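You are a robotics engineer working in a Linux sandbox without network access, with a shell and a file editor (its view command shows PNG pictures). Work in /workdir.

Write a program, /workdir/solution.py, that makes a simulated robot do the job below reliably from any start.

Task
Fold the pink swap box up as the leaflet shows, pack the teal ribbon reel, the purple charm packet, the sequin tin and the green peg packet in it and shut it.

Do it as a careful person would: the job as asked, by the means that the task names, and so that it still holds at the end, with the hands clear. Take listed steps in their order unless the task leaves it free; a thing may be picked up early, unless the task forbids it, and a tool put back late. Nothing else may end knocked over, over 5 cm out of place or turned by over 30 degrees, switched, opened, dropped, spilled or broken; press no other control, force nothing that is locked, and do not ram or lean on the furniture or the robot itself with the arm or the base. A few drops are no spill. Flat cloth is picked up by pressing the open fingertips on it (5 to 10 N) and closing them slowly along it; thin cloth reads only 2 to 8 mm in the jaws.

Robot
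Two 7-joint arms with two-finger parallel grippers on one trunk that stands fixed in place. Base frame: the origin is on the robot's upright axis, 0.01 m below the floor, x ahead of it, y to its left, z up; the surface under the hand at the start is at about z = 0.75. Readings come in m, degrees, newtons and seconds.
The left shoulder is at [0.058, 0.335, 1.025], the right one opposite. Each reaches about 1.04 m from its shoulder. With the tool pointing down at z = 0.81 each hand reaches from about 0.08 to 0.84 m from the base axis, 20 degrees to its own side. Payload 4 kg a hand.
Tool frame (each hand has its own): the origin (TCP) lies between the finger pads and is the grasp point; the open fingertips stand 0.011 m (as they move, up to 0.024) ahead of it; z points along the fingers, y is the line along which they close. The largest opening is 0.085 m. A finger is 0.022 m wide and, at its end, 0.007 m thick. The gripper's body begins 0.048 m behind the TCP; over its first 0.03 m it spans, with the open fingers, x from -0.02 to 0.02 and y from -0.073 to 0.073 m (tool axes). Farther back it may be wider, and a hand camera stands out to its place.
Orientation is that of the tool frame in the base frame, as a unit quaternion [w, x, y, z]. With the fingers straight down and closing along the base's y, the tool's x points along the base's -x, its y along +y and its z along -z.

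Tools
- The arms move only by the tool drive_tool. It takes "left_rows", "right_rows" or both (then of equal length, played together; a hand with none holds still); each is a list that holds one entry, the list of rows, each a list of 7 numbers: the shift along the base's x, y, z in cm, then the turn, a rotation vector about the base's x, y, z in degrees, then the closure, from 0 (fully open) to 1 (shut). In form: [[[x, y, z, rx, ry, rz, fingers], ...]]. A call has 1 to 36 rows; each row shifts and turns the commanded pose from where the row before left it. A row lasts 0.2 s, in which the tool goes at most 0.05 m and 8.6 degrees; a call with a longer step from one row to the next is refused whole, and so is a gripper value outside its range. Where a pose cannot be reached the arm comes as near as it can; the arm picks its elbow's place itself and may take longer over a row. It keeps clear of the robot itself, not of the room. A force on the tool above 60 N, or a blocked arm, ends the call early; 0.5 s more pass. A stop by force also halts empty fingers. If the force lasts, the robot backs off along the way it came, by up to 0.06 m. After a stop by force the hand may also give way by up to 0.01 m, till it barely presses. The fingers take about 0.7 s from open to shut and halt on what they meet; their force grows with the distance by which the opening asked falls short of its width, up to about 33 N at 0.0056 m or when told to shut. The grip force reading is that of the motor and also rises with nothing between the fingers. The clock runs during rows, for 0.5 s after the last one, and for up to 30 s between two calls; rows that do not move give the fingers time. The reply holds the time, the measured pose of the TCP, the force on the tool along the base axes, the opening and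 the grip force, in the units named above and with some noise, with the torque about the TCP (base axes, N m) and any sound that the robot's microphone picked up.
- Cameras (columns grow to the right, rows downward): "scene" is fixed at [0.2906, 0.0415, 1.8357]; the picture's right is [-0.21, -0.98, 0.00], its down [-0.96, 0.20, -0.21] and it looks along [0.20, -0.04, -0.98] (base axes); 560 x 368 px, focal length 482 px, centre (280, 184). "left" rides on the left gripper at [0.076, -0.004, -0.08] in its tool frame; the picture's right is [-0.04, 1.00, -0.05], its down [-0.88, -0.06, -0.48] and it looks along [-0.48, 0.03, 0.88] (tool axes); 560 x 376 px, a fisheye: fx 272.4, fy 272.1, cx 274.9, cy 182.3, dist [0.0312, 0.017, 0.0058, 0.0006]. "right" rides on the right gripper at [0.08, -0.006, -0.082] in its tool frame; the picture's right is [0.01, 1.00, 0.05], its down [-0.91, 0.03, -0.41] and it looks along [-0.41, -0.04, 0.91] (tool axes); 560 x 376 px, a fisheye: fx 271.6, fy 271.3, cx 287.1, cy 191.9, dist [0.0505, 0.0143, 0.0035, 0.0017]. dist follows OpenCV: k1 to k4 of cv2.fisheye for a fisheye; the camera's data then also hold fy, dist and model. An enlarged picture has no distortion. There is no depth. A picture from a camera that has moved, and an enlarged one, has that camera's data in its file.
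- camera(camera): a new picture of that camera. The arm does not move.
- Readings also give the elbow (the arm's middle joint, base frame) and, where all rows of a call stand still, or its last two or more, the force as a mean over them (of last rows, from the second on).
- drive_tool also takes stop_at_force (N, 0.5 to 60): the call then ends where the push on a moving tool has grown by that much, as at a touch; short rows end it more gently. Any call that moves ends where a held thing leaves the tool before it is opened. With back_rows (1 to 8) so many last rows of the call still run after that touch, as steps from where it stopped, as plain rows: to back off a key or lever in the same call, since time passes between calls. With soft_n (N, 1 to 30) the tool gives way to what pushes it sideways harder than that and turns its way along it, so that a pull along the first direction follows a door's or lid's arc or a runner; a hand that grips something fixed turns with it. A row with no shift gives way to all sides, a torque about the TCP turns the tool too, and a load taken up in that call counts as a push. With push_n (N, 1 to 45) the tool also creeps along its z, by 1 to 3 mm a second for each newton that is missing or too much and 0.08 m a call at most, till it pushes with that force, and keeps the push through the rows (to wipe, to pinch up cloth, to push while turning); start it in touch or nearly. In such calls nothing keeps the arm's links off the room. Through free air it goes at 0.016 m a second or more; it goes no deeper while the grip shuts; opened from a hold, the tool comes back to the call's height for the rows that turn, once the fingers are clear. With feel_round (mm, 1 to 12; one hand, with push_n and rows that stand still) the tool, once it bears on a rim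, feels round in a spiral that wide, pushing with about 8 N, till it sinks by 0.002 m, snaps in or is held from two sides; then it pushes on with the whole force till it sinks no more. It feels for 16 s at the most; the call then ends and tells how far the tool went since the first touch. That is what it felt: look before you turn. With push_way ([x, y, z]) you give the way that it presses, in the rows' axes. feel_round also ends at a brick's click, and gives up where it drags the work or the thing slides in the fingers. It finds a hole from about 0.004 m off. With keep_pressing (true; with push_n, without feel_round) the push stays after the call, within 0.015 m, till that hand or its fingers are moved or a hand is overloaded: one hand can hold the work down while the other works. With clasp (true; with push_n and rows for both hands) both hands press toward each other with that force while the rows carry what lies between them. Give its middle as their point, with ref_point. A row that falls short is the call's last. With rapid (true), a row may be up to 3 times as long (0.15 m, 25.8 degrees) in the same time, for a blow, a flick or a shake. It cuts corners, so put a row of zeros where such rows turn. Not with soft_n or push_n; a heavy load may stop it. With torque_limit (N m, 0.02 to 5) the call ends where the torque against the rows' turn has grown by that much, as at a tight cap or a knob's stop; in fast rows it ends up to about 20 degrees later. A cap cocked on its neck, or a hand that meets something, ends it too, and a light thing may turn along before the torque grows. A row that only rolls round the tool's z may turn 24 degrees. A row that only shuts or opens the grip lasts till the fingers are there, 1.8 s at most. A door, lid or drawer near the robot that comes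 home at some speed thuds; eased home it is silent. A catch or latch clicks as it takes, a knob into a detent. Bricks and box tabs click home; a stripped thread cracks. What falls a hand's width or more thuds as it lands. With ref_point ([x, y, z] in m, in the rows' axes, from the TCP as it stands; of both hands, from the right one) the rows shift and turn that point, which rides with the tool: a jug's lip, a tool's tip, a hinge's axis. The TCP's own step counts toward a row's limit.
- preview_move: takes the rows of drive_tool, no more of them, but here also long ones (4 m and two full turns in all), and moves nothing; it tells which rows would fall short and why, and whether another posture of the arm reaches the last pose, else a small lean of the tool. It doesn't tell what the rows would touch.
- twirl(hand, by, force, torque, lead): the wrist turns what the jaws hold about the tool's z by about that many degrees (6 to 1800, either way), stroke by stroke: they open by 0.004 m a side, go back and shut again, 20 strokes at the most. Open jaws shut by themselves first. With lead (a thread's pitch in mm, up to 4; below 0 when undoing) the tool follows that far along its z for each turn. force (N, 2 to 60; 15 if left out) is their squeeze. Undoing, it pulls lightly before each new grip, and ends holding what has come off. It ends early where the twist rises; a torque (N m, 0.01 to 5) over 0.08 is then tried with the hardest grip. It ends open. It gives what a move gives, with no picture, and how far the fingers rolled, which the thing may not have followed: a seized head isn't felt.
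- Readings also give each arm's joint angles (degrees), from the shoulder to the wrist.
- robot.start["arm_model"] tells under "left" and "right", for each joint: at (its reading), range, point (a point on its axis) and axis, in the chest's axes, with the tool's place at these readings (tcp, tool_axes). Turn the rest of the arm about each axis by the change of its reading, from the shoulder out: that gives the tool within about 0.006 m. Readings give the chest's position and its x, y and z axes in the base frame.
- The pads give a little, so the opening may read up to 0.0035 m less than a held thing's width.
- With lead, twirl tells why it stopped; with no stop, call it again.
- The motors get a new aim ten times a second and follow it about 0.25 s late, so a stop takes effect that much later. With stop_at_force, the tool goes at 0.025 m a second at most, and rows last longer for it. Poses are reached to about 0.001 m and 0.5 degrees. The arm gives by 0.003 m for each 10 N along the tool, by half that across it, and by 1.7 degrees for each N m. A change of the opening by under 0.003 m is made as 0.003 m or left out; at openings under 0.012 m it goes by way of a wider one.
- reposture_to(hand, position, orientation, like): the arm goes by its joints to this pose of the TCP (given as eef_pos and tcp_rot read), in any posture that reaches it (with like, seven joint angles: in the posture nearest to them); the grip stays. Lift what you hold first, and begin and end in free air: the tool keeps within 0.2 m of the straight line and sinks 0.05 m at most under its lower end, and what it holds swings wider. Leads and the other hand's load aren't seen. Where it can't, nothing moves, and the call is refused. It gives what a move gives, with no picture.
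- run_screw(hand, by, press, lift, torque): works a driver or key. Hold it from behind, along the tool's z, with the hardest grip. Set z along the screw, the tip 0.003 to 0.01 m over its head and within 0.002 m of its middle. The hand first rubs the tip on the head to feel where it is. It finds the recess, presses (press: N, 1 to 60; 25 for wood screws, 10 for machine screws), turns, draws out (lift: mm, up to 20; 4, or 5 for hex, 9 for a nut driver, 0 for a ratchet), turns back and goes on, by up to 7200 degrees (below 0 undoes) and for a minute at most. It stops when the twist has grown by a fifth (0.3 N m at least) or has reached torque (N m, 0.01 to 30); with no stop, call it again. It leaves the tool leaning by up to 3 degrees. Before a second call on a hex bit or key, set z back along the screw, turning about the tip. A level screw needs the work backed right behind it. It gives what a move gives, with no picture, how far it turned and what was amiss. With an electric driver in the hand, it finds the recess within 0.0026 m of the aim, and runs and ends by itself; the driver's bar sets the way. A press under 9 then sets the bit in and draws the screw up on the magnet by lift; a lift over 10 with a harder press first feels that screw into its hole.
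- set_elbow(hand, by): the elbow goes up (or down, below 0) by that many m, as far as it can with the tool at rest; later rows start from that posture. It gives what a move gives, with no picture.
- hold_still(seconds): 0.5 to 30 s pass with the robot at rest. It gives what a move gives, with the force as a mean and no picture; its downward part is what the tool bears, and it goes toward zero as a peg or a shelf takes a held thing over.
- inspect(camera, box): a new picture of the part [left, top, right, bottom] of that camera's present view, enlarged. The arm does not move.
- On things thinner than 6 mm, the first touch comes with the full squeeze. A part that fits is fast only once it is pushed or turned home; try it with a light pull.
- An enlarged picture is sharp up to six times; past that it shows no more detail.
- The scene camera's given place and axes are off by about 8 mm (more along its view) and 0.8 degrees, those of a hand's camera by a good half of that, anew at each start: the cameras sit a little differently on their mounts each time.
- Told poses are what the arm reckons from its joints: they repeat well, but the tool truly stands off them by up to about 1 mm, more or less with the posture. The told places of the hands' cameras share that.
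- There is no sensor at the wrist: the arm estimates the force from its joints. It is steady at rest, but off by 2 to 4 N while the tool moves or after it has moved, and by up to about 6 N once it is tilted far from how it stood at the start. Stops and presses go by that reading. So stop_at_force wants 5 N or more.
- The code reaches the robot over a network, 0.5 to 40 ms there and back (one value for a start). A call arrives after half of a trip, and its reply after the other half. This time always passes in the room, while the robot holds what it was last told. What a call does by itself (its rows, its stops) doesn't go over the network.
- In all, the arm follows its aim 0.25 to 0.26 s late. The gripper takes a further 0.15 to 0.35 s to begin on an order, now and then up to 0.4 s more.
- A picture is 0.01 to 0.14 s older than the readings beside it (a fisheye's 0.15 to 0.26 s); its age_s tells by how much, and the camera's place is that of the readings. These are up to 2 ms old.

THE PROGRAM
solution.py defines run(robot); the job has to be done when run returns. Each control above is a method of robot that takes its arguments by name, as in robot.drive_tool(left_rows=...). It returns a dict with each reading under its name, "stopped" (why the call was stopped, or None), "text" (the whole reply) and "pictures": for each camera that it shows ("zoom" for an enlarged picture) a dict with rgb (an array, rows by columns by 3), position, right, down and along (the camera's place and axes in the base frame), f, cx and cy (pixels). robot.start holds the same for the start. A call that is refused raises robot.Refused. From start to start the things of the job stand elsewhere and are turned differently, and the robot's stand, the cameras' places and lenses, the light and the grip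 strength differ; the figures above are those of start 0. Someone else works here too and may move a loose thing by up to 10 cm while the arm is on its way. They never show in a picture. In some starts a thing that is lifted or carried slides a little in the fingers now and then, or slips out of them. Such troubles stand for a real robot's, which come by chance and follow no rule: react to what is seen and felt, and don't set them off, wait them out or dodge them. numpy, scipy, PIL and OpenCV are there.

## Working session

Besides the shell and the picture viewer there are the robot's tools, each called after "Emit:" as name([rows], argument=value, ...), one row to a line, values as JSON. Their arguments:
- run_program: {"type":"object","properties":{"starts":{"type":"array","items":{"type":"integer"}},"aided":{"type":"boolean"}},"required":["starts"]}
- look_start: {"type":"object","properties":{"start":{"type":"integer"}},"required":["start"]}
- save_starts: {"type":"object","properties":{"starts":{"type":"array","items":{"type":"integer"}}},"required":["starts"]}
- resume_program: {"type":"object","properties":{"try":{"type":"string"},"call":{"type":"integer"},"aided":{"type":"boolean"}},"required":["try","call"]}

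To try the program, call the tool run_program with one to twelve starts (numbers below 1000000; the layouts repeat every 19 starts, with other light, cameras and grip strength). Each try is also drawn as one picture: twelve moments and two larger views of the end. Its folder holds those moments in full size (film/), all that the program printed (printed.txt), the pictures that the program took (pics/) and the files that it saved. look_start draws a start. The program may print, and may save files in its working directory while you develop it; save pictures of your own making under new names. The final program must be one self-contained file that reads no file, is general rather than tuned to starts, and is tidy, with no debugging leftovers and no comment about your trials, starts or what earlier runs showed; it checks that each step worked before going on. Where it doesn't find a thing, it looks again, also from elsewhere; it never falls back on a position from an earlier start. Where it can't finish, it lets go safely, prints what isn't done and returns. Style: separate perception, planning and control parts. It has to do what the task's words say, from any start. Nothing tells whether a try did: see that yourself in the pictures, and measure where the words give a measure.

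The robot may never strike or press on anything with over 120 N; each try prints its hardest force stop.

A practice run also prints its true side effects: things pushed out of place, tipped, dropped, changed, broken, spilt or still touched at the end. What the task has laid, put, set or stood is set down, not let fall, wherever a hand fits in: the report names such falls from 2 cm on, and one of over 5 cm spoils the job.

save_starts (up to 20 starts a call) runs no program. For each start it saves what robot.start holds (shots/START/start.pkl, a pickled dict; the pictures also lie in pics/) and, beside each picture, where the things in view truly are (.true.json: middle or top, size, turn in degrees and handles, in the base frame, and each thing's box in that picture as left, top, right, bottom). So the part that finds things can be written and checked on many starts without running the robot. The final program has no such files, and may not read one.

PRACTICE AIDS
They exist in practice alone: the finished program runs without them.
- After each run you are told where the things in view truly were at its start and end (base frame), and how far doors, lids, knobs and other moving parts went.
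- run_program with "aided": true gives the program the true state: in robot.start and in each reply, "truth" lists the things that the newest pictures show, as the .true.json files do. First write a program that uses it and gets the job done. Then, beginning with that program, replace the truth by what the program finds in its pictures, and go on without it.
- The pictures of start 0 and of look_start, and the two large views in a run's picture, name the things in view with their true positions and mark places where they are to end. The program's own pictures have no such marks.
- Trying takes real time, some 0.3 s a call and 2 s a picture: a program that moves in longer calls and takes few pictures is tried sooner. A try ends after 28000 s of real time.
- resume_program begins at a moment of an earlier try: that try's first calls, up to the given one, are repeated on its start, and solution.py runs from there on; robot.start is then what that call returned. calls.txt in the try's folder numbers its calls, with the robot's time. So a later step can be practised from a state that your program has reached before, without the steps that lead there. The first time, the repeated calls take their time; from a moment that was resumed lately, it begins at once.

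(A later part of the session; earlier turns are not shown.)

Emit:
resume_program(try="026_start0", call=61, aided=true)

```text
start 0: the program ran to its end; ended at 212 s after 14 calls; force stops 0; side effects: swap box is still touched; picture: runs/029_start0/film.png
truly, at the start (base frame, m): pink swap box middle [0.48, 0.058, 0.751], turned -176.0 degrees; teal ribbon reel middle [0.595, 0.382, 0.759], turned 146.0 degrees; pink swap box inside top [0.48, 0.057, 0.753], turned -176.0 degrees; purple charm packet middle [0.643, -0.376, 0.759], turned -118.0 degrees; sequin tin middle [0.426, 0.412, 0.76], turned 52.0 degrees; green peg packet middle [0.497, -0.311, 0.758], turned 176.0 degrees; pink swap box wall top middle [0.471, 0.196, 0.751], turned to -0.0 degrees (shut 90.0, open 0.0); pink swap box inner wall middle [0.47, 0.223, 0.751], turned to 0.0 degrees (shut 90.0, open 0.0); pink swap box front wall middle [0.473, 0.169, 0.751], turned to -0.0 degrees (shut 90.0, open 0.0); pink swap box left front ear middle [0.578, 0.177, 0.751], turned to -0.0 degrees (shut 90.0, open 0.0); pink swap box right front ear middle [0.368, 0.164, 0.751], turned to -0.0 degrees (shut 90.0, open 0.0); pink swap box right lid wing middle [0.398, -0.167, 0.751], turned to 0.0 degrees (shut 90.0, open 0.0); pink swap box lid middle [0.493, -0.158, 0.751], turned to 0.0 degrees (shut 90.0, open 0.0); pink swap box left side middle [0.585, 0.065, 0.751], turned to 0.0 degrees (shut 90.0, open 0.0); pink swap box lid flap middle [0.5, -0.258, 0.751], turned to 0.0 degrees (shut 90.0, open 0.0); pink swap box right back ear middle [0.382, -0.058, 0.751], turned to 0.0 degrees (shut 90.0, open 0.0)
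truly, at the end (base frame, m): pink swap box middle [0.483, 0.062, 0.751], turned -175.0 degrees; teal ribbon reel middle [0.595, 0.382, 0.759], turned 146.0 degrees; pink swap box inside top [0.483, 0.06, 0.753], turned -175.0 degrees; purple charm packet middle [0.643, -0.376, 0.759], turned -118.0 degrees; sequin tin middle [0.426, 0.412, 0.76], turned 52.0 degrees; green peg packet middle [0.497, -0.311, 0.758], turned 176.0 degrees; pink swap box wall top middle [0.476, 0.145, 0.8], turned to 78.5 degrees (shut 90.0, open 0.0); pink swap box inner wall middle [0.477, 0.141, 0.777], turned to 100.5 degrees (shut 90.0, open 0.0); pink swap box front wall middle [0.476, 0.148, 0.776], turned to 89.5 degrees (shut 90.0, open 0.0); pink swap box left front ear middle [0.529, 0.149, 0.776], turned to 89.6 degrees (shut 90.0, open 0.0); pink swap box right back ear middle [0.436, -0.029, 0.775], turned to 82.9 degrees (shut 90.0, open 0.0); pink swap box left back ear middle [0.545, -0.022, 0.776], turned to 77.5 degrees (shut 90.0, open 0.0); pink swap box back wall middle [0.492, -0.049, 0.751], turned to 0.0 degrees (shut 90.0, open 0.0); pink swap box left side middle [0.564, 0.068, 0.776], turned to 89.6 degrees (shut 90.0, open 0.0); pink swap box right side middle [0.402, 0.055, 0.776], turned to 90.0 degrees (shut 90.0, open 0.0); pink swap box lid middle [0.501, -0.154, 0.751], turned to -0.0 degrees (shut 90.0, open 0.0)
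truly, parts that move: pink swap box wall top turns from 90 (shut) to 0 (open) degrees: -0 at the start, -0 to 97 on the way, 78.5 at the end; pink swap box inner wall turns from 90 (shut) to 0 (open) degrees: 0 at the start, 0 to 101 on the way, 100.5 at the end; pink swap box front wall turns from 90 (shut) to 0 (open) degrees: -0 at the start, -0 to 90.5 on the way, 89.5 at the end; pink swap box left front ear turns from 90 (shut) to 0 (open) degrees: -0 at the start, -0 to 92.7 on the way, 89.6 at the end; pink swap box right front ear turns from 90 (shut) to 0 (open) degrees: -0 at the start, -0 to -0 on the way, -0 at the end; pink swap box right lid wing turns from 90 (shut) to 0 (open) degrees: 0 at the start, 0 to 0 on the way, 0 at the end; pink swap box lid turns from 90 (shut) to 0 (open) degrees: 0 at the start, 0 to 0 on the way, -0 at the end; pink swap box left side turns from 90 (shut) to 0 (open) degrees: 0 at the start, 0 to 90 on the way, 89.6 at the end
62 t l 68.7,-0.3,30.1 e -0.0,-0.3,1.5 F 2.5,1.2,1.5 | fwall=90 iwall=35 lbear=78 lfear=93 lside=89 rbear=83 rside=90 wtop=83 | [0 0 1] -175.0 0
63 tuck 36.5 0 l 69.6,-0.4,23.8 e -1.4,-0.4,1.9 F 0.9,-0.8,0.9 | iwall=40 lfear=92 lside=90 wtop=92 | [0 0 1] -175.0 0
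64 tuck 29.6 5 l 73.7,-0.4,20.3 e -0.8,-0.4,2.7 F 1.5,-0.3,4.4 | fwall=89 iwall=47 lfear=90 wtop=97 | [0 0 1] -175.0 0
   > stopped in row 3 (left hand): the held thing left the tool; the commanded pose is now the measured one
65 tuck 22.0 2 l 77.0,-0.1,19.5 e 0.0,0.0,0.0 F 2.0,-0.5,3.1 | iwall=59 | [0 0 1] -175.0 0
66 tuck 20.3 10 l 79.0,-1.0,19.2 e -1.0,-1.0,1.9 F -2.4,-1.3,2.2 | iwall=64 wtop=95 | [0 0 1] -176.0 0
67 tuck 19.1 20 l 81.5,-1.1,19.6 e -0.5,-1.1,0.2 F -1.1,-0.1,-0.5 | iwall=72 wtop=90 | [2 0 2] -176.0 0
68 tuck 17.7 32 l 82.9,-0.8,20.8 e -0.6,-0.8,0.2 F -1.2,1.0,-1.2 | iwall=80 wtop=85 | [3 0 2] -176.0 0
70 tuck 17.1 31 l 82.9,-0.9,21.0 e -0.6,-0.9,0.3 F 0.2,0.9,0.5 | iwall=82 wtop=83 | [3 0 2] -175.0 0
71 tuck 16.8 30 l 83.1,-1.2,19.6 e -0.4,-1.2,8.9 F 3.6,2.6,16.1 | fwall=90 iwall=87 wtop=80 | [3 0 1] -175.0 0
72 tuck 14.5 22 l 84.3,-1.1,19.9 e 0.8,-1.1,3.2 F 2.8,-0.5,4.5 | iwall=98 wtop=73 | [3 0 1] -175.0 0
73 tuck 16.5 0 l 83.8,-0.3,16.5 e 0.3,-0.3,0.2 F -0.1,-1.9,-3.2 | iwall=101 wtop=78 | [2 0 1] -175.0 0
74 tuck 26.4 0 l 83.9,-0.3,15.7 e 0.4,-0.3,-0.1 F -0.5,-0.3,-2.5 | iwall=100 | [2 0 1] -175.0 0
```

```bash
cd /workdir && ls dev runs | head -100
```

```text
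dev:
b.py
cam.py
e1.py
e10.py
e2.py
e3.py
e4.py
e5.py
e6.py
e7.py
e8.py
e9.py
e9_front_ok.py
geo.py
last.sh
lib0.py
lib1.py
lib2.py
mont.py

runs:
002_start5
003_start0
004_start0
005_start0
006_start0
007_start0
008_start0
009_start0
010_start0
011_start0
012_start0
013_start0
014_start0
015_start0
017_start0
017_start19
017_start38
018_start0
019_start0
020_start0
021_start0
022_start0
023_start0
024_start0
025_start0
026_start0
027_start0
028_start0
029_start0
```

```bash
cd /workdir && cat dev/lib2.py dev/b.py dev/e8.py dev/e9_front_ok.py dev/e10.py
```

```text
import numpy as np, json, time, pickle
from scipy.spatial.transform import Rotation as Rot
HANDS=('left','right'); UP=np.array([0,0,1.])
def rv(v): return Rot.from_rotvec(np.radians(v)).as_matrix()
def cs(a): return np.cos(np.radians(a)),np.sin(np.radians(a))
class Frame:
    def __init__(s,o,yaw):
        c,n=cs(yaw); s.o=np.array(o,float); s.side=np.sign(n); s.M=np.array([[c,n,0],[-n*s.side,c*s.side,0],[0,0,1]]).T
        s.A,s.B=HANDS if s.side>0 else HANDS[::-1]
    def pt(s,p): return s.o+s.M@np.array(p,float)
    def loc(s,p): return s.M.T@(p-s.o)
    def att(s,cam=90,lean=0,to=0):
        c,n=cs(to); Q=rv(lean*np.array([-n,c,0])); x=s.M@Q@[*cs(cam),0]; z=s.M@Q@-UP
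        return np.c_[x,np.cross(z,x),z]
class Ctl:
    def __init__(s,robot):
        s.r=robot; s.n=N0; s.log=[]; s.T={}; s.take(robot.start)
        s.cmd={h:[s.pos(h),s.rot(h),s.last[h+'_finger_gap']*1000] for h in HANDS}; s.hist={}
        if RESUME: s.cmd={h:[np.array(v[0]),np.array(v[1]),v[2]] for h,v in RESUME.items()}
    def pos(s,h): return np.array(s.last[h+'_eef_pos'])*1000+s.rot(h)[:,2]*24
    def rot(s,h): q=s.last[h+'_tcp_rot']; return Rot.from_quat([*q[1:],q[0]]).as_matrix()
    def force(s,h): return np.array(s.last.get(h+'_mean force',s.last[h+'_contact_force']))
    def take(s,r):
        if 'left_eef_pos' in r: s.last=r
        s.new={t['name'].replace('pink swap box ',''):t for t in r.get('truth') or []}
        for l in r['text'].split('\n'):
            if not l.startswith(('left_','right_','time_s','chest','left joints','right joints')) and 'as was asked' not in l and 'cx and cy' not in l and l and l!='taken': print('   >',l[:150 if 'as was asked' not in l else 18])
        s.T.update(s.new); return r
    def call(s,name,**k):
        s.n+=1; s.hist[s.n]={h:[np.array(x).tolist() for x in v] for h,v in s.cmd.items()}; json.dump(s.hist,open('cmds.json','w')); return s.take(getattr(s.r,name)(**k))
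    def sync(s,h): s.cmd[h][0]=s.pos(h)
    def move(s,way,step=40,turn=8,still=0,**opt):
        hs=[h for h in HANDS if any(h in w for w in way)]; rows={h:[] for h in hs}
        for w in way:
            tg={h:[(c if t is None else t) for c,t in zip(s.cmd[h],(list(w.get(h,[]))+[None]*3)[:3])] for h in hs}
            d={h:(np.array(tg[h][0])-s.cmd[h][0],np.degrees(Rot.from_matrix(tg[h][1]@s.cmd[h][1].T).as_rotvec())) for h in hs}
            n=max(1,max(int(np.ceil(max(np.linalg.norm(a)/w.get('step',step),np.linalg.norm(b)/turn)-1e-6)) for a,b in d.values()))
            for h in hs:
                R=s.cmd[h][1]
                for i in range(n):
                    R2=rv(d[h][1]/n)@R; dp=d[h][0]/n-24*(R2-R)[:,2]; R=R2
                    rows[h].append([*map(float,dp/10),*map(float,d[h][1]/n),float(np.clip(1-tg[h][2]/85,0,1))])
                s.cmd[h]=[np.array(tg[h][0]),tg[h][1],tg[h][2]]
        for h in hs: rows[h]+=[[0.]*6+[rows[h][-1][6]]]*still
        for i in range(0,len(rows[hs[0]]),36):
            r=s.call('drive_tool',**{h+'_rows':[rows[h][i:i+36]] for h in hs},**opt)
            if r['stopped']:
                for h in HANDS: s.sync(h)
                break
            if i+36>=len(rows[hs[0]]):
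                for h in HANDS: s.log.append((h,r[h+'_joint angles'],s.pos(h)-s.cmd[h][0],Rot.from_matrix(s.rot(h)@s.cmd[h][1].T).as_rotvec(),s.force(h),r[h+'_ft_torque']))
                pickle.dump(s.log,open('log.pkl','wb'))
        return r
    def go(s,h,p=None,R=None,g=None,**k): return s.move([{h:(p,R,g)}],**k)
    def path(s,h,pts,R=None,g=None,**k): return s.move([{h:(s.F.pt(p),R,g)} for p in pts],**k)
    def hop(s,h,p,R,g=0,z=90):
        a=s.F.loc(s.cmd[h][0]); 
        return s.move([{h:(s.F.pt([*a[:2],max(z,a[2])]),)},{h:(s.F.pt([*p[:2],max(z,p[2])]),R,g)},{h:(s.F.pt(p),)}],step=30)
    def ang(s):
        a=s.ang0().split(); o=getattr(s,'oa',[]); s.oa=a; return ' '.join(x for x in a if x not in o)
    def ang0(s): return ' '.join(f"{''.join(w[0] for w in n.split()[:-1])+n.split()[-1]}={t['now']:.0f}" for n,t in sorted(s.new.items()) if 'now' in t and abs(t['now'])>0.9)
    def show(s,tag,h):
        b=s.T['pink swap box']; f=lambda v:','.join(f'{x:.1f}' for x in v)
        print(s.n,tag,h[0],f(s.F.loc(s.pos(h))),'e',f(s.F.M.T@(s.pos(h)-s.cmd[h][0])),'F',f(s.F.M.T@s.force(h)),'|',s.ang(),'|',np.round(s.F.loc(np.array(b['centre'])*1000)).astype(int),b['yaw'],b.get('tilt'))
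def pin(C,h,p,R,z=90,over=18):
    C.hop(h,(*p,14),R,z=z)
    C.path(h,[(*p,6-over)],step=4,still=2)
    C.go(h,C.cmd[h][0]+C.force(h)*[.55,.55,0],still=2); C.show('pin',h)
def lift(C,h,hinge,to,width,R,half,z=90,top=48):
    hinge=np.array([*hinge,1.6]); out=np.array([*cs(to),0.])
    arc=lambda r,a,dz=0: hinge+(half+r*cs(a)[0])*out+(r*cs(a)[1]+dz)*UP
    C.hop(h,arc(width+5,0,8),R,z=z)
    C.path(h,[arc(width+5,0,-3),arc(width,0,-3),arc(width-13,0,-5)],step=3,still=1); C.show('edge',h)
    C.path(h,[arc(width-13,a,-1) for a in range(0,top+1,4)],step=4); C.show('lifted',h)
    C.path(h,[arc(width+8,top-10),arc(width+12,top/2),arc(width+10,0,3)],step=8)
    return arc
def raise_panel(C,h,hinge,to,width,cam,final,hold,z=90,half=11):
  for k in range(3):
    arc=lift(C,h,hinge,to,width,C.F.att(cam,2,to),half,z); C.show('off',h)
    C.path(h,[arc(width+2,0),arc(width-8,0)]+[arc(width-11,a) for a in np.linspace(10,final,17)],step=7)
    if C.pos(h)[2]-C.cmd[h][0][2]>2.3: break
    C.show('missed',h)
  C.call('hold_still',seconds=hold); C.show('over',h)
  C.path(h,[arc(width-11,a) for a in np.linspace(final,60,7)],step=12); C.show('rest',h)
def ear(C,h,su,sv,R,final,z=90):
    def P(a,r=36,off=14.5): c,n=cs(a); return (su*(83.2+r*c+off*n),sv*(85-r*n+off*c),15)
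    C.hop(h,P(-35,off=30),R,z=z)
    C.path(h,[P(a) for a in np.linspace(-35,final,19)],step=8,still=5); C.show('ear over',h)
    C.path(h,[P(a) for a in np.linspace(final,55,8)],step=12); C.show('ear rest',h)
def home(C):
    for h,s in zip(HANDS,(1,-1)):
        C.call('reposture_to',hand=h,position=[0.45,s*0.33,1.0],orientation=[0,1,0,0],like=[0,15,0,95,0,70,0])
        C.cmd[h][:2]=C.pos(h),C.rot(h)
def snap(C):
    p=C.call('camera',camera='scene')['pictures']['scene'] if not hasattr(C,'sc') else C.sc; C.sc=p
    d=C.F.pt((-20,0,30))/1000-p['position']; c=np.array([d@p['right'],d@p['down']])/(d@p['along'])*p['f']+[p['cx'],p['cy']]
    C.call('inspect',camera='scene',box=[int(v) for v in (*(c-[105,70]),*(c+[105,70]))])
def front(C,h):
    F=C.F
    lift(C,h,(137,0),0,49.5,F.att(270,3,0),6.5,z=40,top=81); C.show('off',h)
    L=40; c,n=cs(L); R=F.att(270,L,0)
    off=np.array([6.5*c,0,-6.5*n])
    arc=lambda r,a,z=1.6: np.array((85+r*cs(a)[0],0,z+r*cs(a)[1]))+off
    C.path(h,[arc(112,0,14)],R=R)
    C.path(h,[arc(82,0,12)],step=6); C.show('under',h)
    for a0 in(10,30,70):
        C.path(h,[arc(np.interp(a,[5,30],[82,72]),a) for a in range(a0,min(a0*2+10,103),4)],step=8); C.show('up',h)
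    return arc
def jaw(C,u,z,L,G):
    c,n=cs(L); b=np.interp(G,[0,25,51,70,85],[0,1,3.5,8,13])
    return C.F.pt((u+G/2*c-b*n,0,z-G/2*n-b*c)),C.F.att(270,L,0),G
import sys,json,glob
# b.py eN [run call]
R,N=None,0
if len(sys.argv)>2: N=int(sys.argv[3]); R=json.load(open(glob.glob(f'/workdir/runs/{sys.argv[2]}*/cmds.json')[0]))[str(N)]
open('/workdir/solution.py','w').write(f'RESUME={R}; N0={N}\n'+open('/workdir/dev/lib2.py').read()+open(f'/workdir/dev/{sys.argv[1]}.py').read())
def run(robot):
    C=Ctl(robot); F=C.F=Frame([480,58.4,749.7],93.57); A,B=F.A,F.B
    home(C)
    pin(C,A,(15,0),F.att(270,38,0))
    for s in(-1,1): raise_panel(C,B,(-25,s*81.5),90*s,48.5,270,165,18,z=70)
    F=C.F=Frame([482,57.6,749.7],93.6)
    for s in(1,-1): ear(C,B,-1,s,F.att(270),150,z=70)
    C.hop(B,(-150,0,100),F.att(270,30,180))
    C.hop(A,(150,0,100),F.att(270))
    pin(C,B,(-25,0),F.att(270,30,180))
    for s in(1,-1): ear(C,A,1,s,F.att(270),145,z=70)
    C.hop(A,(200,0,100),F.att(270)); C.show('end',A)
    snap(C)
    arc=front(C,A)
    C.path(A,[arc(72,a) for a in(90,75,60)]+[(160,0,55)]); C.show('rest',A)
    for w in [(160,62,25,34),(110,66,25,34),(85,68,25,34),(68,63,20,34),(60,52,15,34),(57,35,5,34),(64,25,0,26),(72,18,0,17),(77,14,0,11)]:
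        C.go(A,*jaw(C,*w),step=6,still=2); C.show('tuck',A)
        if w[1]==35: snap(C)
    snap(C); C.call('camera',camera=A)
def scoop(C,u,z,L,G):
    c,n=cs(L); return jaw(C,u-G*c,z+G*n,L,G)
def run(robot):
    C=Ctl(robot); F=C.F=Frame([482,60,749.7],93.9); A,B=F.A,F.B; h=A
    arc=lambda r,a,dz=0: (137+6.5+r*cs(a)[0],0,1.6+r*cs(a)[1]+dz)
    C.hop(h,arc(55,0,8),F.att(270,3,0),z=40)
    C.path(h,[arc(55,0,-3),arc(49.5,0,-3),arc(37,0,-4)],step=3,still=1); C.show('edge',h)
    C.path(h,[arc(37+a/13,a,-1) for a in range(0,61,4)],step=4); C.show('lifted',h)
    C.path(h,[arc(58,50),arc(65,25)],step=8); C.show('off',h)
    L,G=42,36
    C.move([{h:scoop(C,200,14,L,G)}]); C.move([{h:scoop(C,192,5,L,G)},{h:scoop(C,172,5,L,G)}],step=5); C.show('under',h)
    P=lambda r,a:{h:scoop(C,85.5+r*cs(a)[0],1.6+r*cs(a)[1],L,G)}
    C.move([P(np.interp(a,[3,50],[86,72]),a) for a in range(5,51,5)],step=8); C.show('up',h)
    C.move([P(72,a) for a in range(55,96,5)],step=8,still=5); C.show('up',h)
    C.move([P(72,a) for a in (80,65,50)]+[P(110,35)],step=12); C.show('rest',h)
    C.path(h,[(185,0,50)],R=F.att(270,15,0),g=0,still=2)
    for p in [[(140,0,46),(115,0,60),(95,0,65)],[(80,0,63)],[(75,0,57)],[(72,0,52)],[(64,0,50)],[(63,0,43)],[(63,0,37)],[(66,0,53),(77,0,55)],[(77,0,42)],[(77,0,33)]]:
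        C.path(h,p,R=F.att(270,15 if p[0][0]>78 else 0,0),step=5); C.show('top',h)
    snap(C); C.call('camera',camera=A)
    C.path(h,[(77,0,58),(95,0,66),(115,0,62),(160,0,55)],step=10); C.show('rest',h)
def run(robot):
    C=Ctl(robot); F=C.F=Frame([483,59.6,749.7],94.5); A,B=F.A,F.B; h=A
    C.move([{h:jaw(C,*w)} for w in [(140,66,25,42),(100,68,25,42),(70,64,20,42),(53,50,15,42),(48,33,5,42)]],step=6); C.show('t',A)
    for w in [(53,24,0,36),(60,19,0,29),(66,17,0,23),(71,18,0,18),(75,20,0,14),(78,21,0,11),(80,21,0,7),(80,11,0,7),(80,17,0,7),(75,17,0,17),(70,17,0,27)]:
        C.go(A,*jaw(C,*w),step=6,still=2); C.show('tuck %.1f %.0f'%(C.last[A+'_finger_gap']*1000,C.last[A+'_grasp_force']),A)
        if w[3] in(11,): C.call('camera',camera=A)
    C.call('camera',camera=A)
```

```bash
cd /workdir && cat dev/geo.py dev/cam.py dev/mont.py dev/last.sh
```

```text
import numpy as np, pickle
from scipy.spatial.transform import Rotation as Rot
from scipy.spatial import cKDTree
def rv(v): return Rot.from_rotvec(np.radians(v)).as_matrix()
def boxpts(x0,x1,y0,y1,d0,d1,s=4):
    g=np.stack(np.meshgrid(*[np.linspace(a,b,max(2,int(abs(b-a)/s)+1)) for a,b in((x0,x1),(y0,y1),(-d0,-d1))],indexing='ij'),-1)
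    m=np.ones(g.shape[:3],bool); m[1:-1,1:-1,1:-1]=False
    return g[m]
def hand(gap=0):
    h=gap/2; b=np.interp(gap,[0,25,51,70,85],[0,1,3.5,8,13]); P=[]
    ey=np.interp(gap,[0,51,85],[56,62,63]); ed=np.interp(gap,[0,51,85],[87,100,111])
    for s in(1,-1):
        P+=[boxpts(-11,11,s*h,s*(h+6.5),b,b+37),boxpts(-8,8,s*(h+6),s*(h+13),b+6,b+42),boxpts(-15,15,s*h,s*(h+17),b+40,b+52)]
        for t in np.linspace(0,1,12):
            y=(h+24)*(1-t)+ey*t; d=(b+50)*(1-t)+ed*t; P.append(boxpts(-14,14,s*(y-5.5),s*(y+5.5),d-5.5,d+5.5))
    P+=[boxpts(-20,20,-42,42,85,125),boxpts(-56,-28,-15,15,107,144),boxpts(64,96,-22,22,108,139),boxpts(30,75,-46,46,162,190)]
    a=np.linspace(0,2*np.pi,48)
    for d in range(125,380,5): r=38 if d<290 else 47; P.append(np.c_[r*np.cos(a),r*np.sin(a),-d+0*a])
    return np.vstack(P)
def att(cam=90,lean=0,to=0):
    c,t=np.radians([cam,to]); x=np.array([np.cos(c),np.sin(c),0]); z=np.array([0,0,-1.])
    return rv(lean*np.array([-np.sin(t),np.cos(t),0]))@np.c_[x,np.cross(z,x),z]
def rect(a,b,w): return [(a,-w),(b,-w),(b,w),(a,w)]
PAN={'floor':(None,None,None,rect(-86.7,86.6,81.5)),
 'front':('floor',(86.6,0),(1,0),rect(86.6,134.6,81.5)),'top':('front',(134.6,0),(1,0),rect(134.6,141.3,78.5)),
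 'inner':('top',(141.3,0),(1,0),[(141.3,-78.5),(188,-75.5),(188,75.5),(141.3,78.5)]),
 'back':('floor',(-86.7,0),(-1,0),rect(-134.5,-86.7,81.5)),'lid':('back',(-134.5,0),(-1,0),rect(-297.5,-134.5,76.9)),
 'flap':('lid',(-297.5,0),(-1,0),[(-336.5,-60),(-297.5,-71),(-297.5,71),(-336.5,60)])}
for s,n in((1,'N'),(-1,'F')):
    m=lambda P:[(a,s*b) for a,b in P]
    PAN['side'+n]=('floor',(0,s*81.5),(0,s),m([(-83.2,81.5),(83.2,81.5),(83.2,130),(-83.2,130)]))
    PAN['fear'+n]=('side'+n,(83.2,0),(1,0),m([(83.2,84),(142,84),(142,117.5),(126,128.5),(83.2,128.5)]))
    PAN['bear'+n]=('side'+n,(-83.2,0),(-1,0),m([(-83.2,84),(-137.5,84),(-137.5,117.5),(-120,128.5),(-83.2,128.5)]))
    PAN['wing'+n]=('lid',(0,s*76.9),(0,s),m([(-141,76.9),(-143.5,87),(-153,98),(-167,108),(-184,115),(-276,115),(-291,76.9)]))
def fold(name,P,ang):
    while PAN[name][0]:
        par,p,o,_=PAN[name]; p=np.array([*p,1.6]); P=(P-p)@rv(ang.get(name,0)*np.array([o[1],-o[0],0])).T+p; name=par
    return P
import cv2
_c={}
def panelpts(ang,names=None):
    out=[]
    for n in names or PAN:
        if n not in _c:
            Q=np.array(PAN[n][3],np.float32); lo,hi=Q.min(0),Q.max(0)
            _c[n]=np.array([(a,b,1.6) for a in np.linspace(lo[0],hi[0],int((hi[0]-lo[0])/3)+2) for b in np.linspace(lo[1],hi[1],int((hi[1]-lo[1])/3)+2) if cv2.pointPolygonTest(Q,(float(a),float(b)),True)>-.01])
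        out.append(fold(n,_c[n],ang))
    return np.vstack(out)
def put(p,R,gap=0): return hand(gap)@R.T+np.array(p,float)
def dist(A,B): return cKDTree(A).query(B)[0].min()
AM=pickle.load(open('/workdir/shots/0/start.pkl','rb'))['arm_model']
def fk(h,q):
    m=AM[h]; R=np.eye(3); t=np.array([0,0,1.0248]); pts=[];ax=[]
    for p,a,d in zip(m['point'],m['axis'],np.array(q)-m['at']):
        p=np.array(p);a=np.array(a); pts.append(R@p+t); ax.append(R@a); Q=rv(a*d); t=t+R@(p-Q@p); R=R@Q
    return R@m['tcp']+t,R@np.array(m['tool_axes']).T,np.array(pts),np.array(ax)
import numpy as np, cv2, json, pickle
def project(p, P):
    P=np.asarray(P,float)-np.asarray(p['position'])
    x=P@np.asarray(p['right']);y=P@np.asarray(p['down']);z=P@np.asarray(p['along'])
    if p.get('model')=='fisheye':
        r=np.hypot(x,y)+1e-12;th=np.arctan2(r,z);k=p['dist']
        d=th*(1+k[0]*th**2+k[1]*th**4+k[2]*th**6+k[3]*th**8)
        return np.stack([p['cx']+p['f']*d*x/r,p['cy']+p['fy']*d*y/r],-1)
    z=np.where(z>1e-3,z,1e-3)
    return np.stack([p['cx']+p['f']*x/z,p['cy']+p.get('fy',p['f'])*y/z],-1)
def load(f):
    p=json.load(open(f[:-4]+'.json'));p['rgb']=cv2.imread(f)[...,::-1].copy();return p
def ortho(p,o,a,b,ra,rb,res):
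    A,B=np.meshgrid(np.arange(ra[0],ra[1],res),np.arange(rb[0],rb[1],res))
    P=np.asarray(o)+A[...,None]*np.asarray(a)+B[...,None]*np.asarray(b)
    uv=(project(p,P)-0.5).astype(np.float32)
    return cv2.remap(p['rgb'],uv[...,0],uv[...,1],cv2.INTER_LINEAR)
def truth(s):
    T={}
    for c in ['scene','left','right']:
        for t in json.load(open(f'/workdir/shots/{s}/pics/000_{c}.true.json'))['things']: T[t['name'].replace('pink swap box ','')]=t
    return T
import sys,cv2,numpy as np
def mont(files,out,cols=3,scale=1.0):
    ims=[cv2.imread(f) if isinstance(f,str) else f for f in files]
    ims=[cv2.resize(i,None,fx=scale,fy=scale,interpolation=cv2.INTER_CUBIC if scale>1 else cv2.INTER_AREA) for i in ims]
    h=max(i.shape[0] for i in ims);w=max(i.shape[1] for i in ims)
    rows=(len(ims)+cols-1)//cols
    M=np.zeros((rows*h,cols*w,3),np.uint8)
    for k,i in enumerate(ims):
        M[k//cols*h:k//cols*h+i.shape[0],k%cols*w:k%cols*w+i.shape[1]]=i
    cv2.imwrite(out,M)
if __name__=="__main__":
    mont(sys.argv[4:],sys.argv[1],int(sys.argv[2]),float(sys.argv[3]))
#!/bin/bash
# last.sh N cols scale: montage of the last N pictures of the newest run
d=$(ls -d /workdir/runs/* | tail -1); python3 /workdir/dev/mont.py /workdir/v/a.png ${2:-2} ${3:-1} $(ls $d/pics/*.png | tail -$1)
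```

View /workdir/start0/pics/000_scene.png

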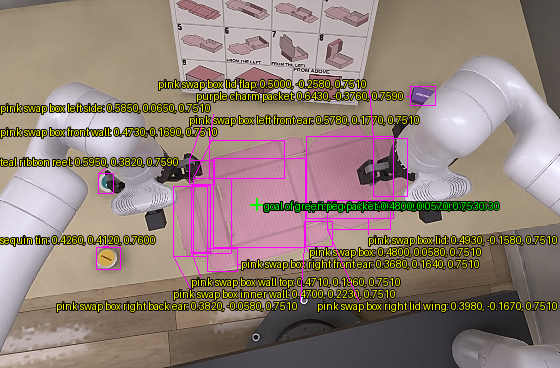

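```bash
cd /workdir && ls v | head -80; ls runs/029_start0 runs/029_start0/pics; cat runs/029_start0/printed.txt; cat shots/0/pics/000_scene.true.json | head -c 5000; nproc; free -g
```

```text
a.png
b.png
runs/029_start0:
calls.txt
cmds.json
film
film.png
log.pkl
pics
printed.txt
solution.py

runs/029_start0/pics:
095_left.json
095_left.png
102_left.json
102_left.png
62 t l 68.7,-0.3,30.1 e -0.0,-0.3,1.5 F 2.5,1.2,1.5 | fwall=90 iwall=35 lbear=78 lfear=93 lside=89 rbear=83 rside=90 wtop=83 | [0 0 1] -175.0 0
63 tuck 36.5 0 l 69.6,-0.4,23.8 e -1.4,-0.4,1.9 F 0.9,-0.8,0.9 | iwall=40 lfear=92 lside=90 wtop=92 | [0 0 1] -175.0 0
64 tuck 29.6 5 l 73.7,-0.4,20.3 e -0.8,-0.4,2.7 F 1.5,-0.3,4.4 | fwall=89 iwall=47 lfear=90 wtop=97 | [0 0 1] -175.0 0
   > stopped in row 3 (left hand): the held thing left the tool; the commanded pose is now the measured one
65 tuck 22.0 2 l 77.0,-0.1,19.5 e 0.0,0.0,0.0 F 2.0,-0.5,3.1 | iwall=59 | [0 0 1] -175.0 0
66 tuck 20.3 10 l 79.0,-1.0,19.2 e -1.0,-1.0,1.9 F -2.4,-1.3,2.2 | iwall=64 wtop=95 | [0 0 1] -176.0 0
67 tuck 19.1 20 l 81.5,-1.1,19.6 e -0.5,-1.1,0.2 F -1.1,-0.1,-0.5 | iwall=72 wtop=90 | [2 0 2] -176.0 0
68 tuck 17.7 32 l 82.9,-0.8,20.8 e -0.6,-0.8,0.2 F -1.2,1.0,-1.2 | iwall=80 wtop=85 | [3 0 2] -176.0 0
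70 tuck 17.1 31 l 82.9,-0.9,21.0 e -0.6,-0.9,0.3 F 0.2,0.9,0.5 | iwall=82 wtop=83 | [3 0 2] -175.0 0
71 tuck 16.8 30 l 83.1,-1.2,19.6 e -0.4,-1.2,8.9 F 3.6,2.6,16.1 | fwall=90 iwall=87 wtop=80 | [3 0 1] -175.0 0
72 tuck 14.5 22 l 84.3,-1.1,19.9 e 0.8,-1.1,3.2 F 2.8,-0.5,4.5 | iwall=98 wtop=73 | [3 0 1] -175.0 0
73 tuck 16.5 0 l 83.8,-0.3,16.5 e 0.3,-0.3,0.2 F -0.1,-1.9,-3.2 | iwall=101 wtop=78 | [2 0 1] -175.0 0
74 tuck 26.4 0 l 83.9,-0.3,15.7 e 0.4,-0.3,-0.1 F -0.5,-0.3,-2.5 | iwall=100 | [2 0 1] -175.0 0
{"time_s": 0.0, "things": [{"name": "pink swap box", "centre": [0.48, 0.058, 0.751], "size": [0.163, 0.173, 0.003], "yaw": -176.0, "tilt": 0, "foot_top_z": [0.75, 0.753], "box": [213, 158, 305, 247]}, {"name": "teal ribbon reel", "centre": [0.595, 0.382, 0.759], "size": [0.048, 0.048, 0.018], "yaw": 146.0, "tilt": 0, "foot_top_z": [0.75, 0.768], "box": [98, 173, 113, 193]}, {"name": "pink swap box inside", "top": [0.48, 0.057, 0.753], "size": [0.136, 0.136], "yaw": -176.0}, {"name": "purple charm packet", "centre": [0.643, -0.376, 0.759], "size": [0.052, 0.035, 0.019], "yaw": -118.0, "tilt": 0, "foot_top_z": [0.75, 0.769], "box": [410, 86, 435, 105]}, {"name": "sequin tin", "centre": [0.426, 0.412, 0.76], "size": [0.047, 0.047, 0.019], "yaw": 52.0, "tilt": 0, "foot_top_z": [0.75, 0.769], "box": [96, 247, 120, 269]}, {"name": "green peg packet", "centre": [0.497, -0.311, 0.758], "size": [0.059, 0.034, 0.017], "yaw": 176.0, "tilt": 0, "foot_top_z": [0.75, 0.767]}, {"name": "pink swap box wall top", "centre": [0.471, 0.196, 0.751], "moves": "turns", "axis": [1.0, 0.06, 0.0], "pivot": [0.472, 0.193, 0.751], "now": -0.0, "shut_open": [90.0, 0.0], "box": [191, 185, 210, 252]}, {"name": "pink swap box inner wall", "centre": [0.47, 0.223, 0.751], "handles": [[0.469, 0.239, 0.751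]], "moves": "turns", "axis": [1.0, 0.06, 0.0], "pivot": [0.471, 0.199, 0.751], "now": 0.0, "shut_open": [90.0, 0.0], "box": [173, 186, 207, 256]}, {"name": "pink swap box front wall", "centre": [0.473, 0.169, 0.751], "moves": "turns", "axis": [1.0, 0.06, 0.0], "pivot": [0.475, 0.145, 0.751], "now": -0.0, "shut_open": [90.0, 0.0], "box": [193, 178, 231, 253]}, {"name": "pink swap box left front ear", "centre": [0.578, 0.177, 0.751], "handles": [[0.567, 0.199, 0.751]], "moves": "turns", "axis": [1.0, 0.06, 0.0], "pivot": [0.581, 0.148, 0.751], "now": -0.0, "shut_open": [90.0, 0.0], "box": [189, 160, 214, 184]}, {"name": "pink swap box right front ear", "centre": [0.368, 0.164, 0.751], "handles": [[0.37, 0.187, 0.751]], "moves": "turns", "axis": [1.0, 0.06, 0.0], "pivot": [0.369, 0.135, 0.751], "now": -0.0, "shut_open": [90.0, 0.0], "box": [207, 248, 237, 271]}, {"name": "pink swap box right lid wing", "centre": [0.398, -0.167, 0.751], "handles": [[0.386, -0.178, 0.751]], "moves": "turns", "axis": [-0.06, 1.0, 0.0], "pivot": [0.417, -0.162, 0.751], "now": 0.0, "shut_open": [90.0, 0.0], "box": [327, 200, 390, 229]}, {"name": "pink swap box lid", "centre": [0.493, -0.158, 0.751], "moves": "turns", "axis": [-1.0, -0.06, 0.0], "pivot": [0.488, -0.076, 0.751], "now": 0.0, "shut_open": [90.0, 0.0], "box": [306, 136, 393, 218]}, {"name": "pink swap box left side", "centre": [0.585, 0.065, 0.751], "moves": "turns", "axis": [0.06, -1.0, 0.0], "pivot": [0.561, 0.063, 0.751], "now": 0.0, "shut_open": [90.0, 0.0], "box": [209, 140, 284, 178]}, {"name": "pink swap box lid flap", "centre": [0.5, -0.258, 0.751], "handles": [[0.501, -0.271, 0.751]], "moves": "turns", "axis": [-1.0, -0.06, 0.0], "pivot": [0.499, -0.239, 0.751], "now": 0.0, "shut_open": [90.0, 0.0], "box": [373, 138, 407, 196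]}, {"name": "pink swap box right back ear", "centre": [0.382, -0.058, 0.751], "handles": [[0.387, -0.078, 0.751]], "moves": "turns", "axis": [-1.0, -0.06, 0.0], "pivot": [0.379, -0.031, 0.751], "now": 0.0, "shut_open": [90.0, 0.0], "box": [304, 221, 332, 246]}]}2
               total        used        free      shared  buff/cache   available
Mem:               3           0           3           0           0           3
Swap:              0           0           0
```

```bash
cd /workdir && ls runs/002_start5/pics runs/003_start0/pics; cat runs/029_start0/calls.txt | tail -5
```

```text
runs/002_start5/pics:
000_left.json
000_left.png
000_right.json
000_right.png
000_scene.json
000_scene.png
001_zoom.json
001_zoom.png
002_zoom.json
002_zoom.png
003_zoom.json
003_zoom.png
004_zoom.json
004_zoom.png
005_zoom.json
005_zoom.png
006_zoom.json
006_zoom.png
007_zoom.json
007_zoom.png
008_zoom.json
008_zoom.png
009_zoom.json
009_zoom.png

runs/003_start0/pics:
000_left.json
000_left.png
000_right.json
000_right.png
000_scene.json
000_scene.png
71 207.6 s drive_tool
72 208.7 s drive_tool
73 210.9 s drive_tool
74 212.4 s drive_tool
75 212.5 s camera
```

```bash
cd /workdir && python3 dev/mont.py v/a.png 3 0.6 runs/002_start5/pics/00[1-9]_zoom.png; python3 -c "
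import cv2;print(cv2.imread('/workdir/runs/002_start5/pics/001_zoom.png').shape)"
```

```text
(368, 560, 3)
```

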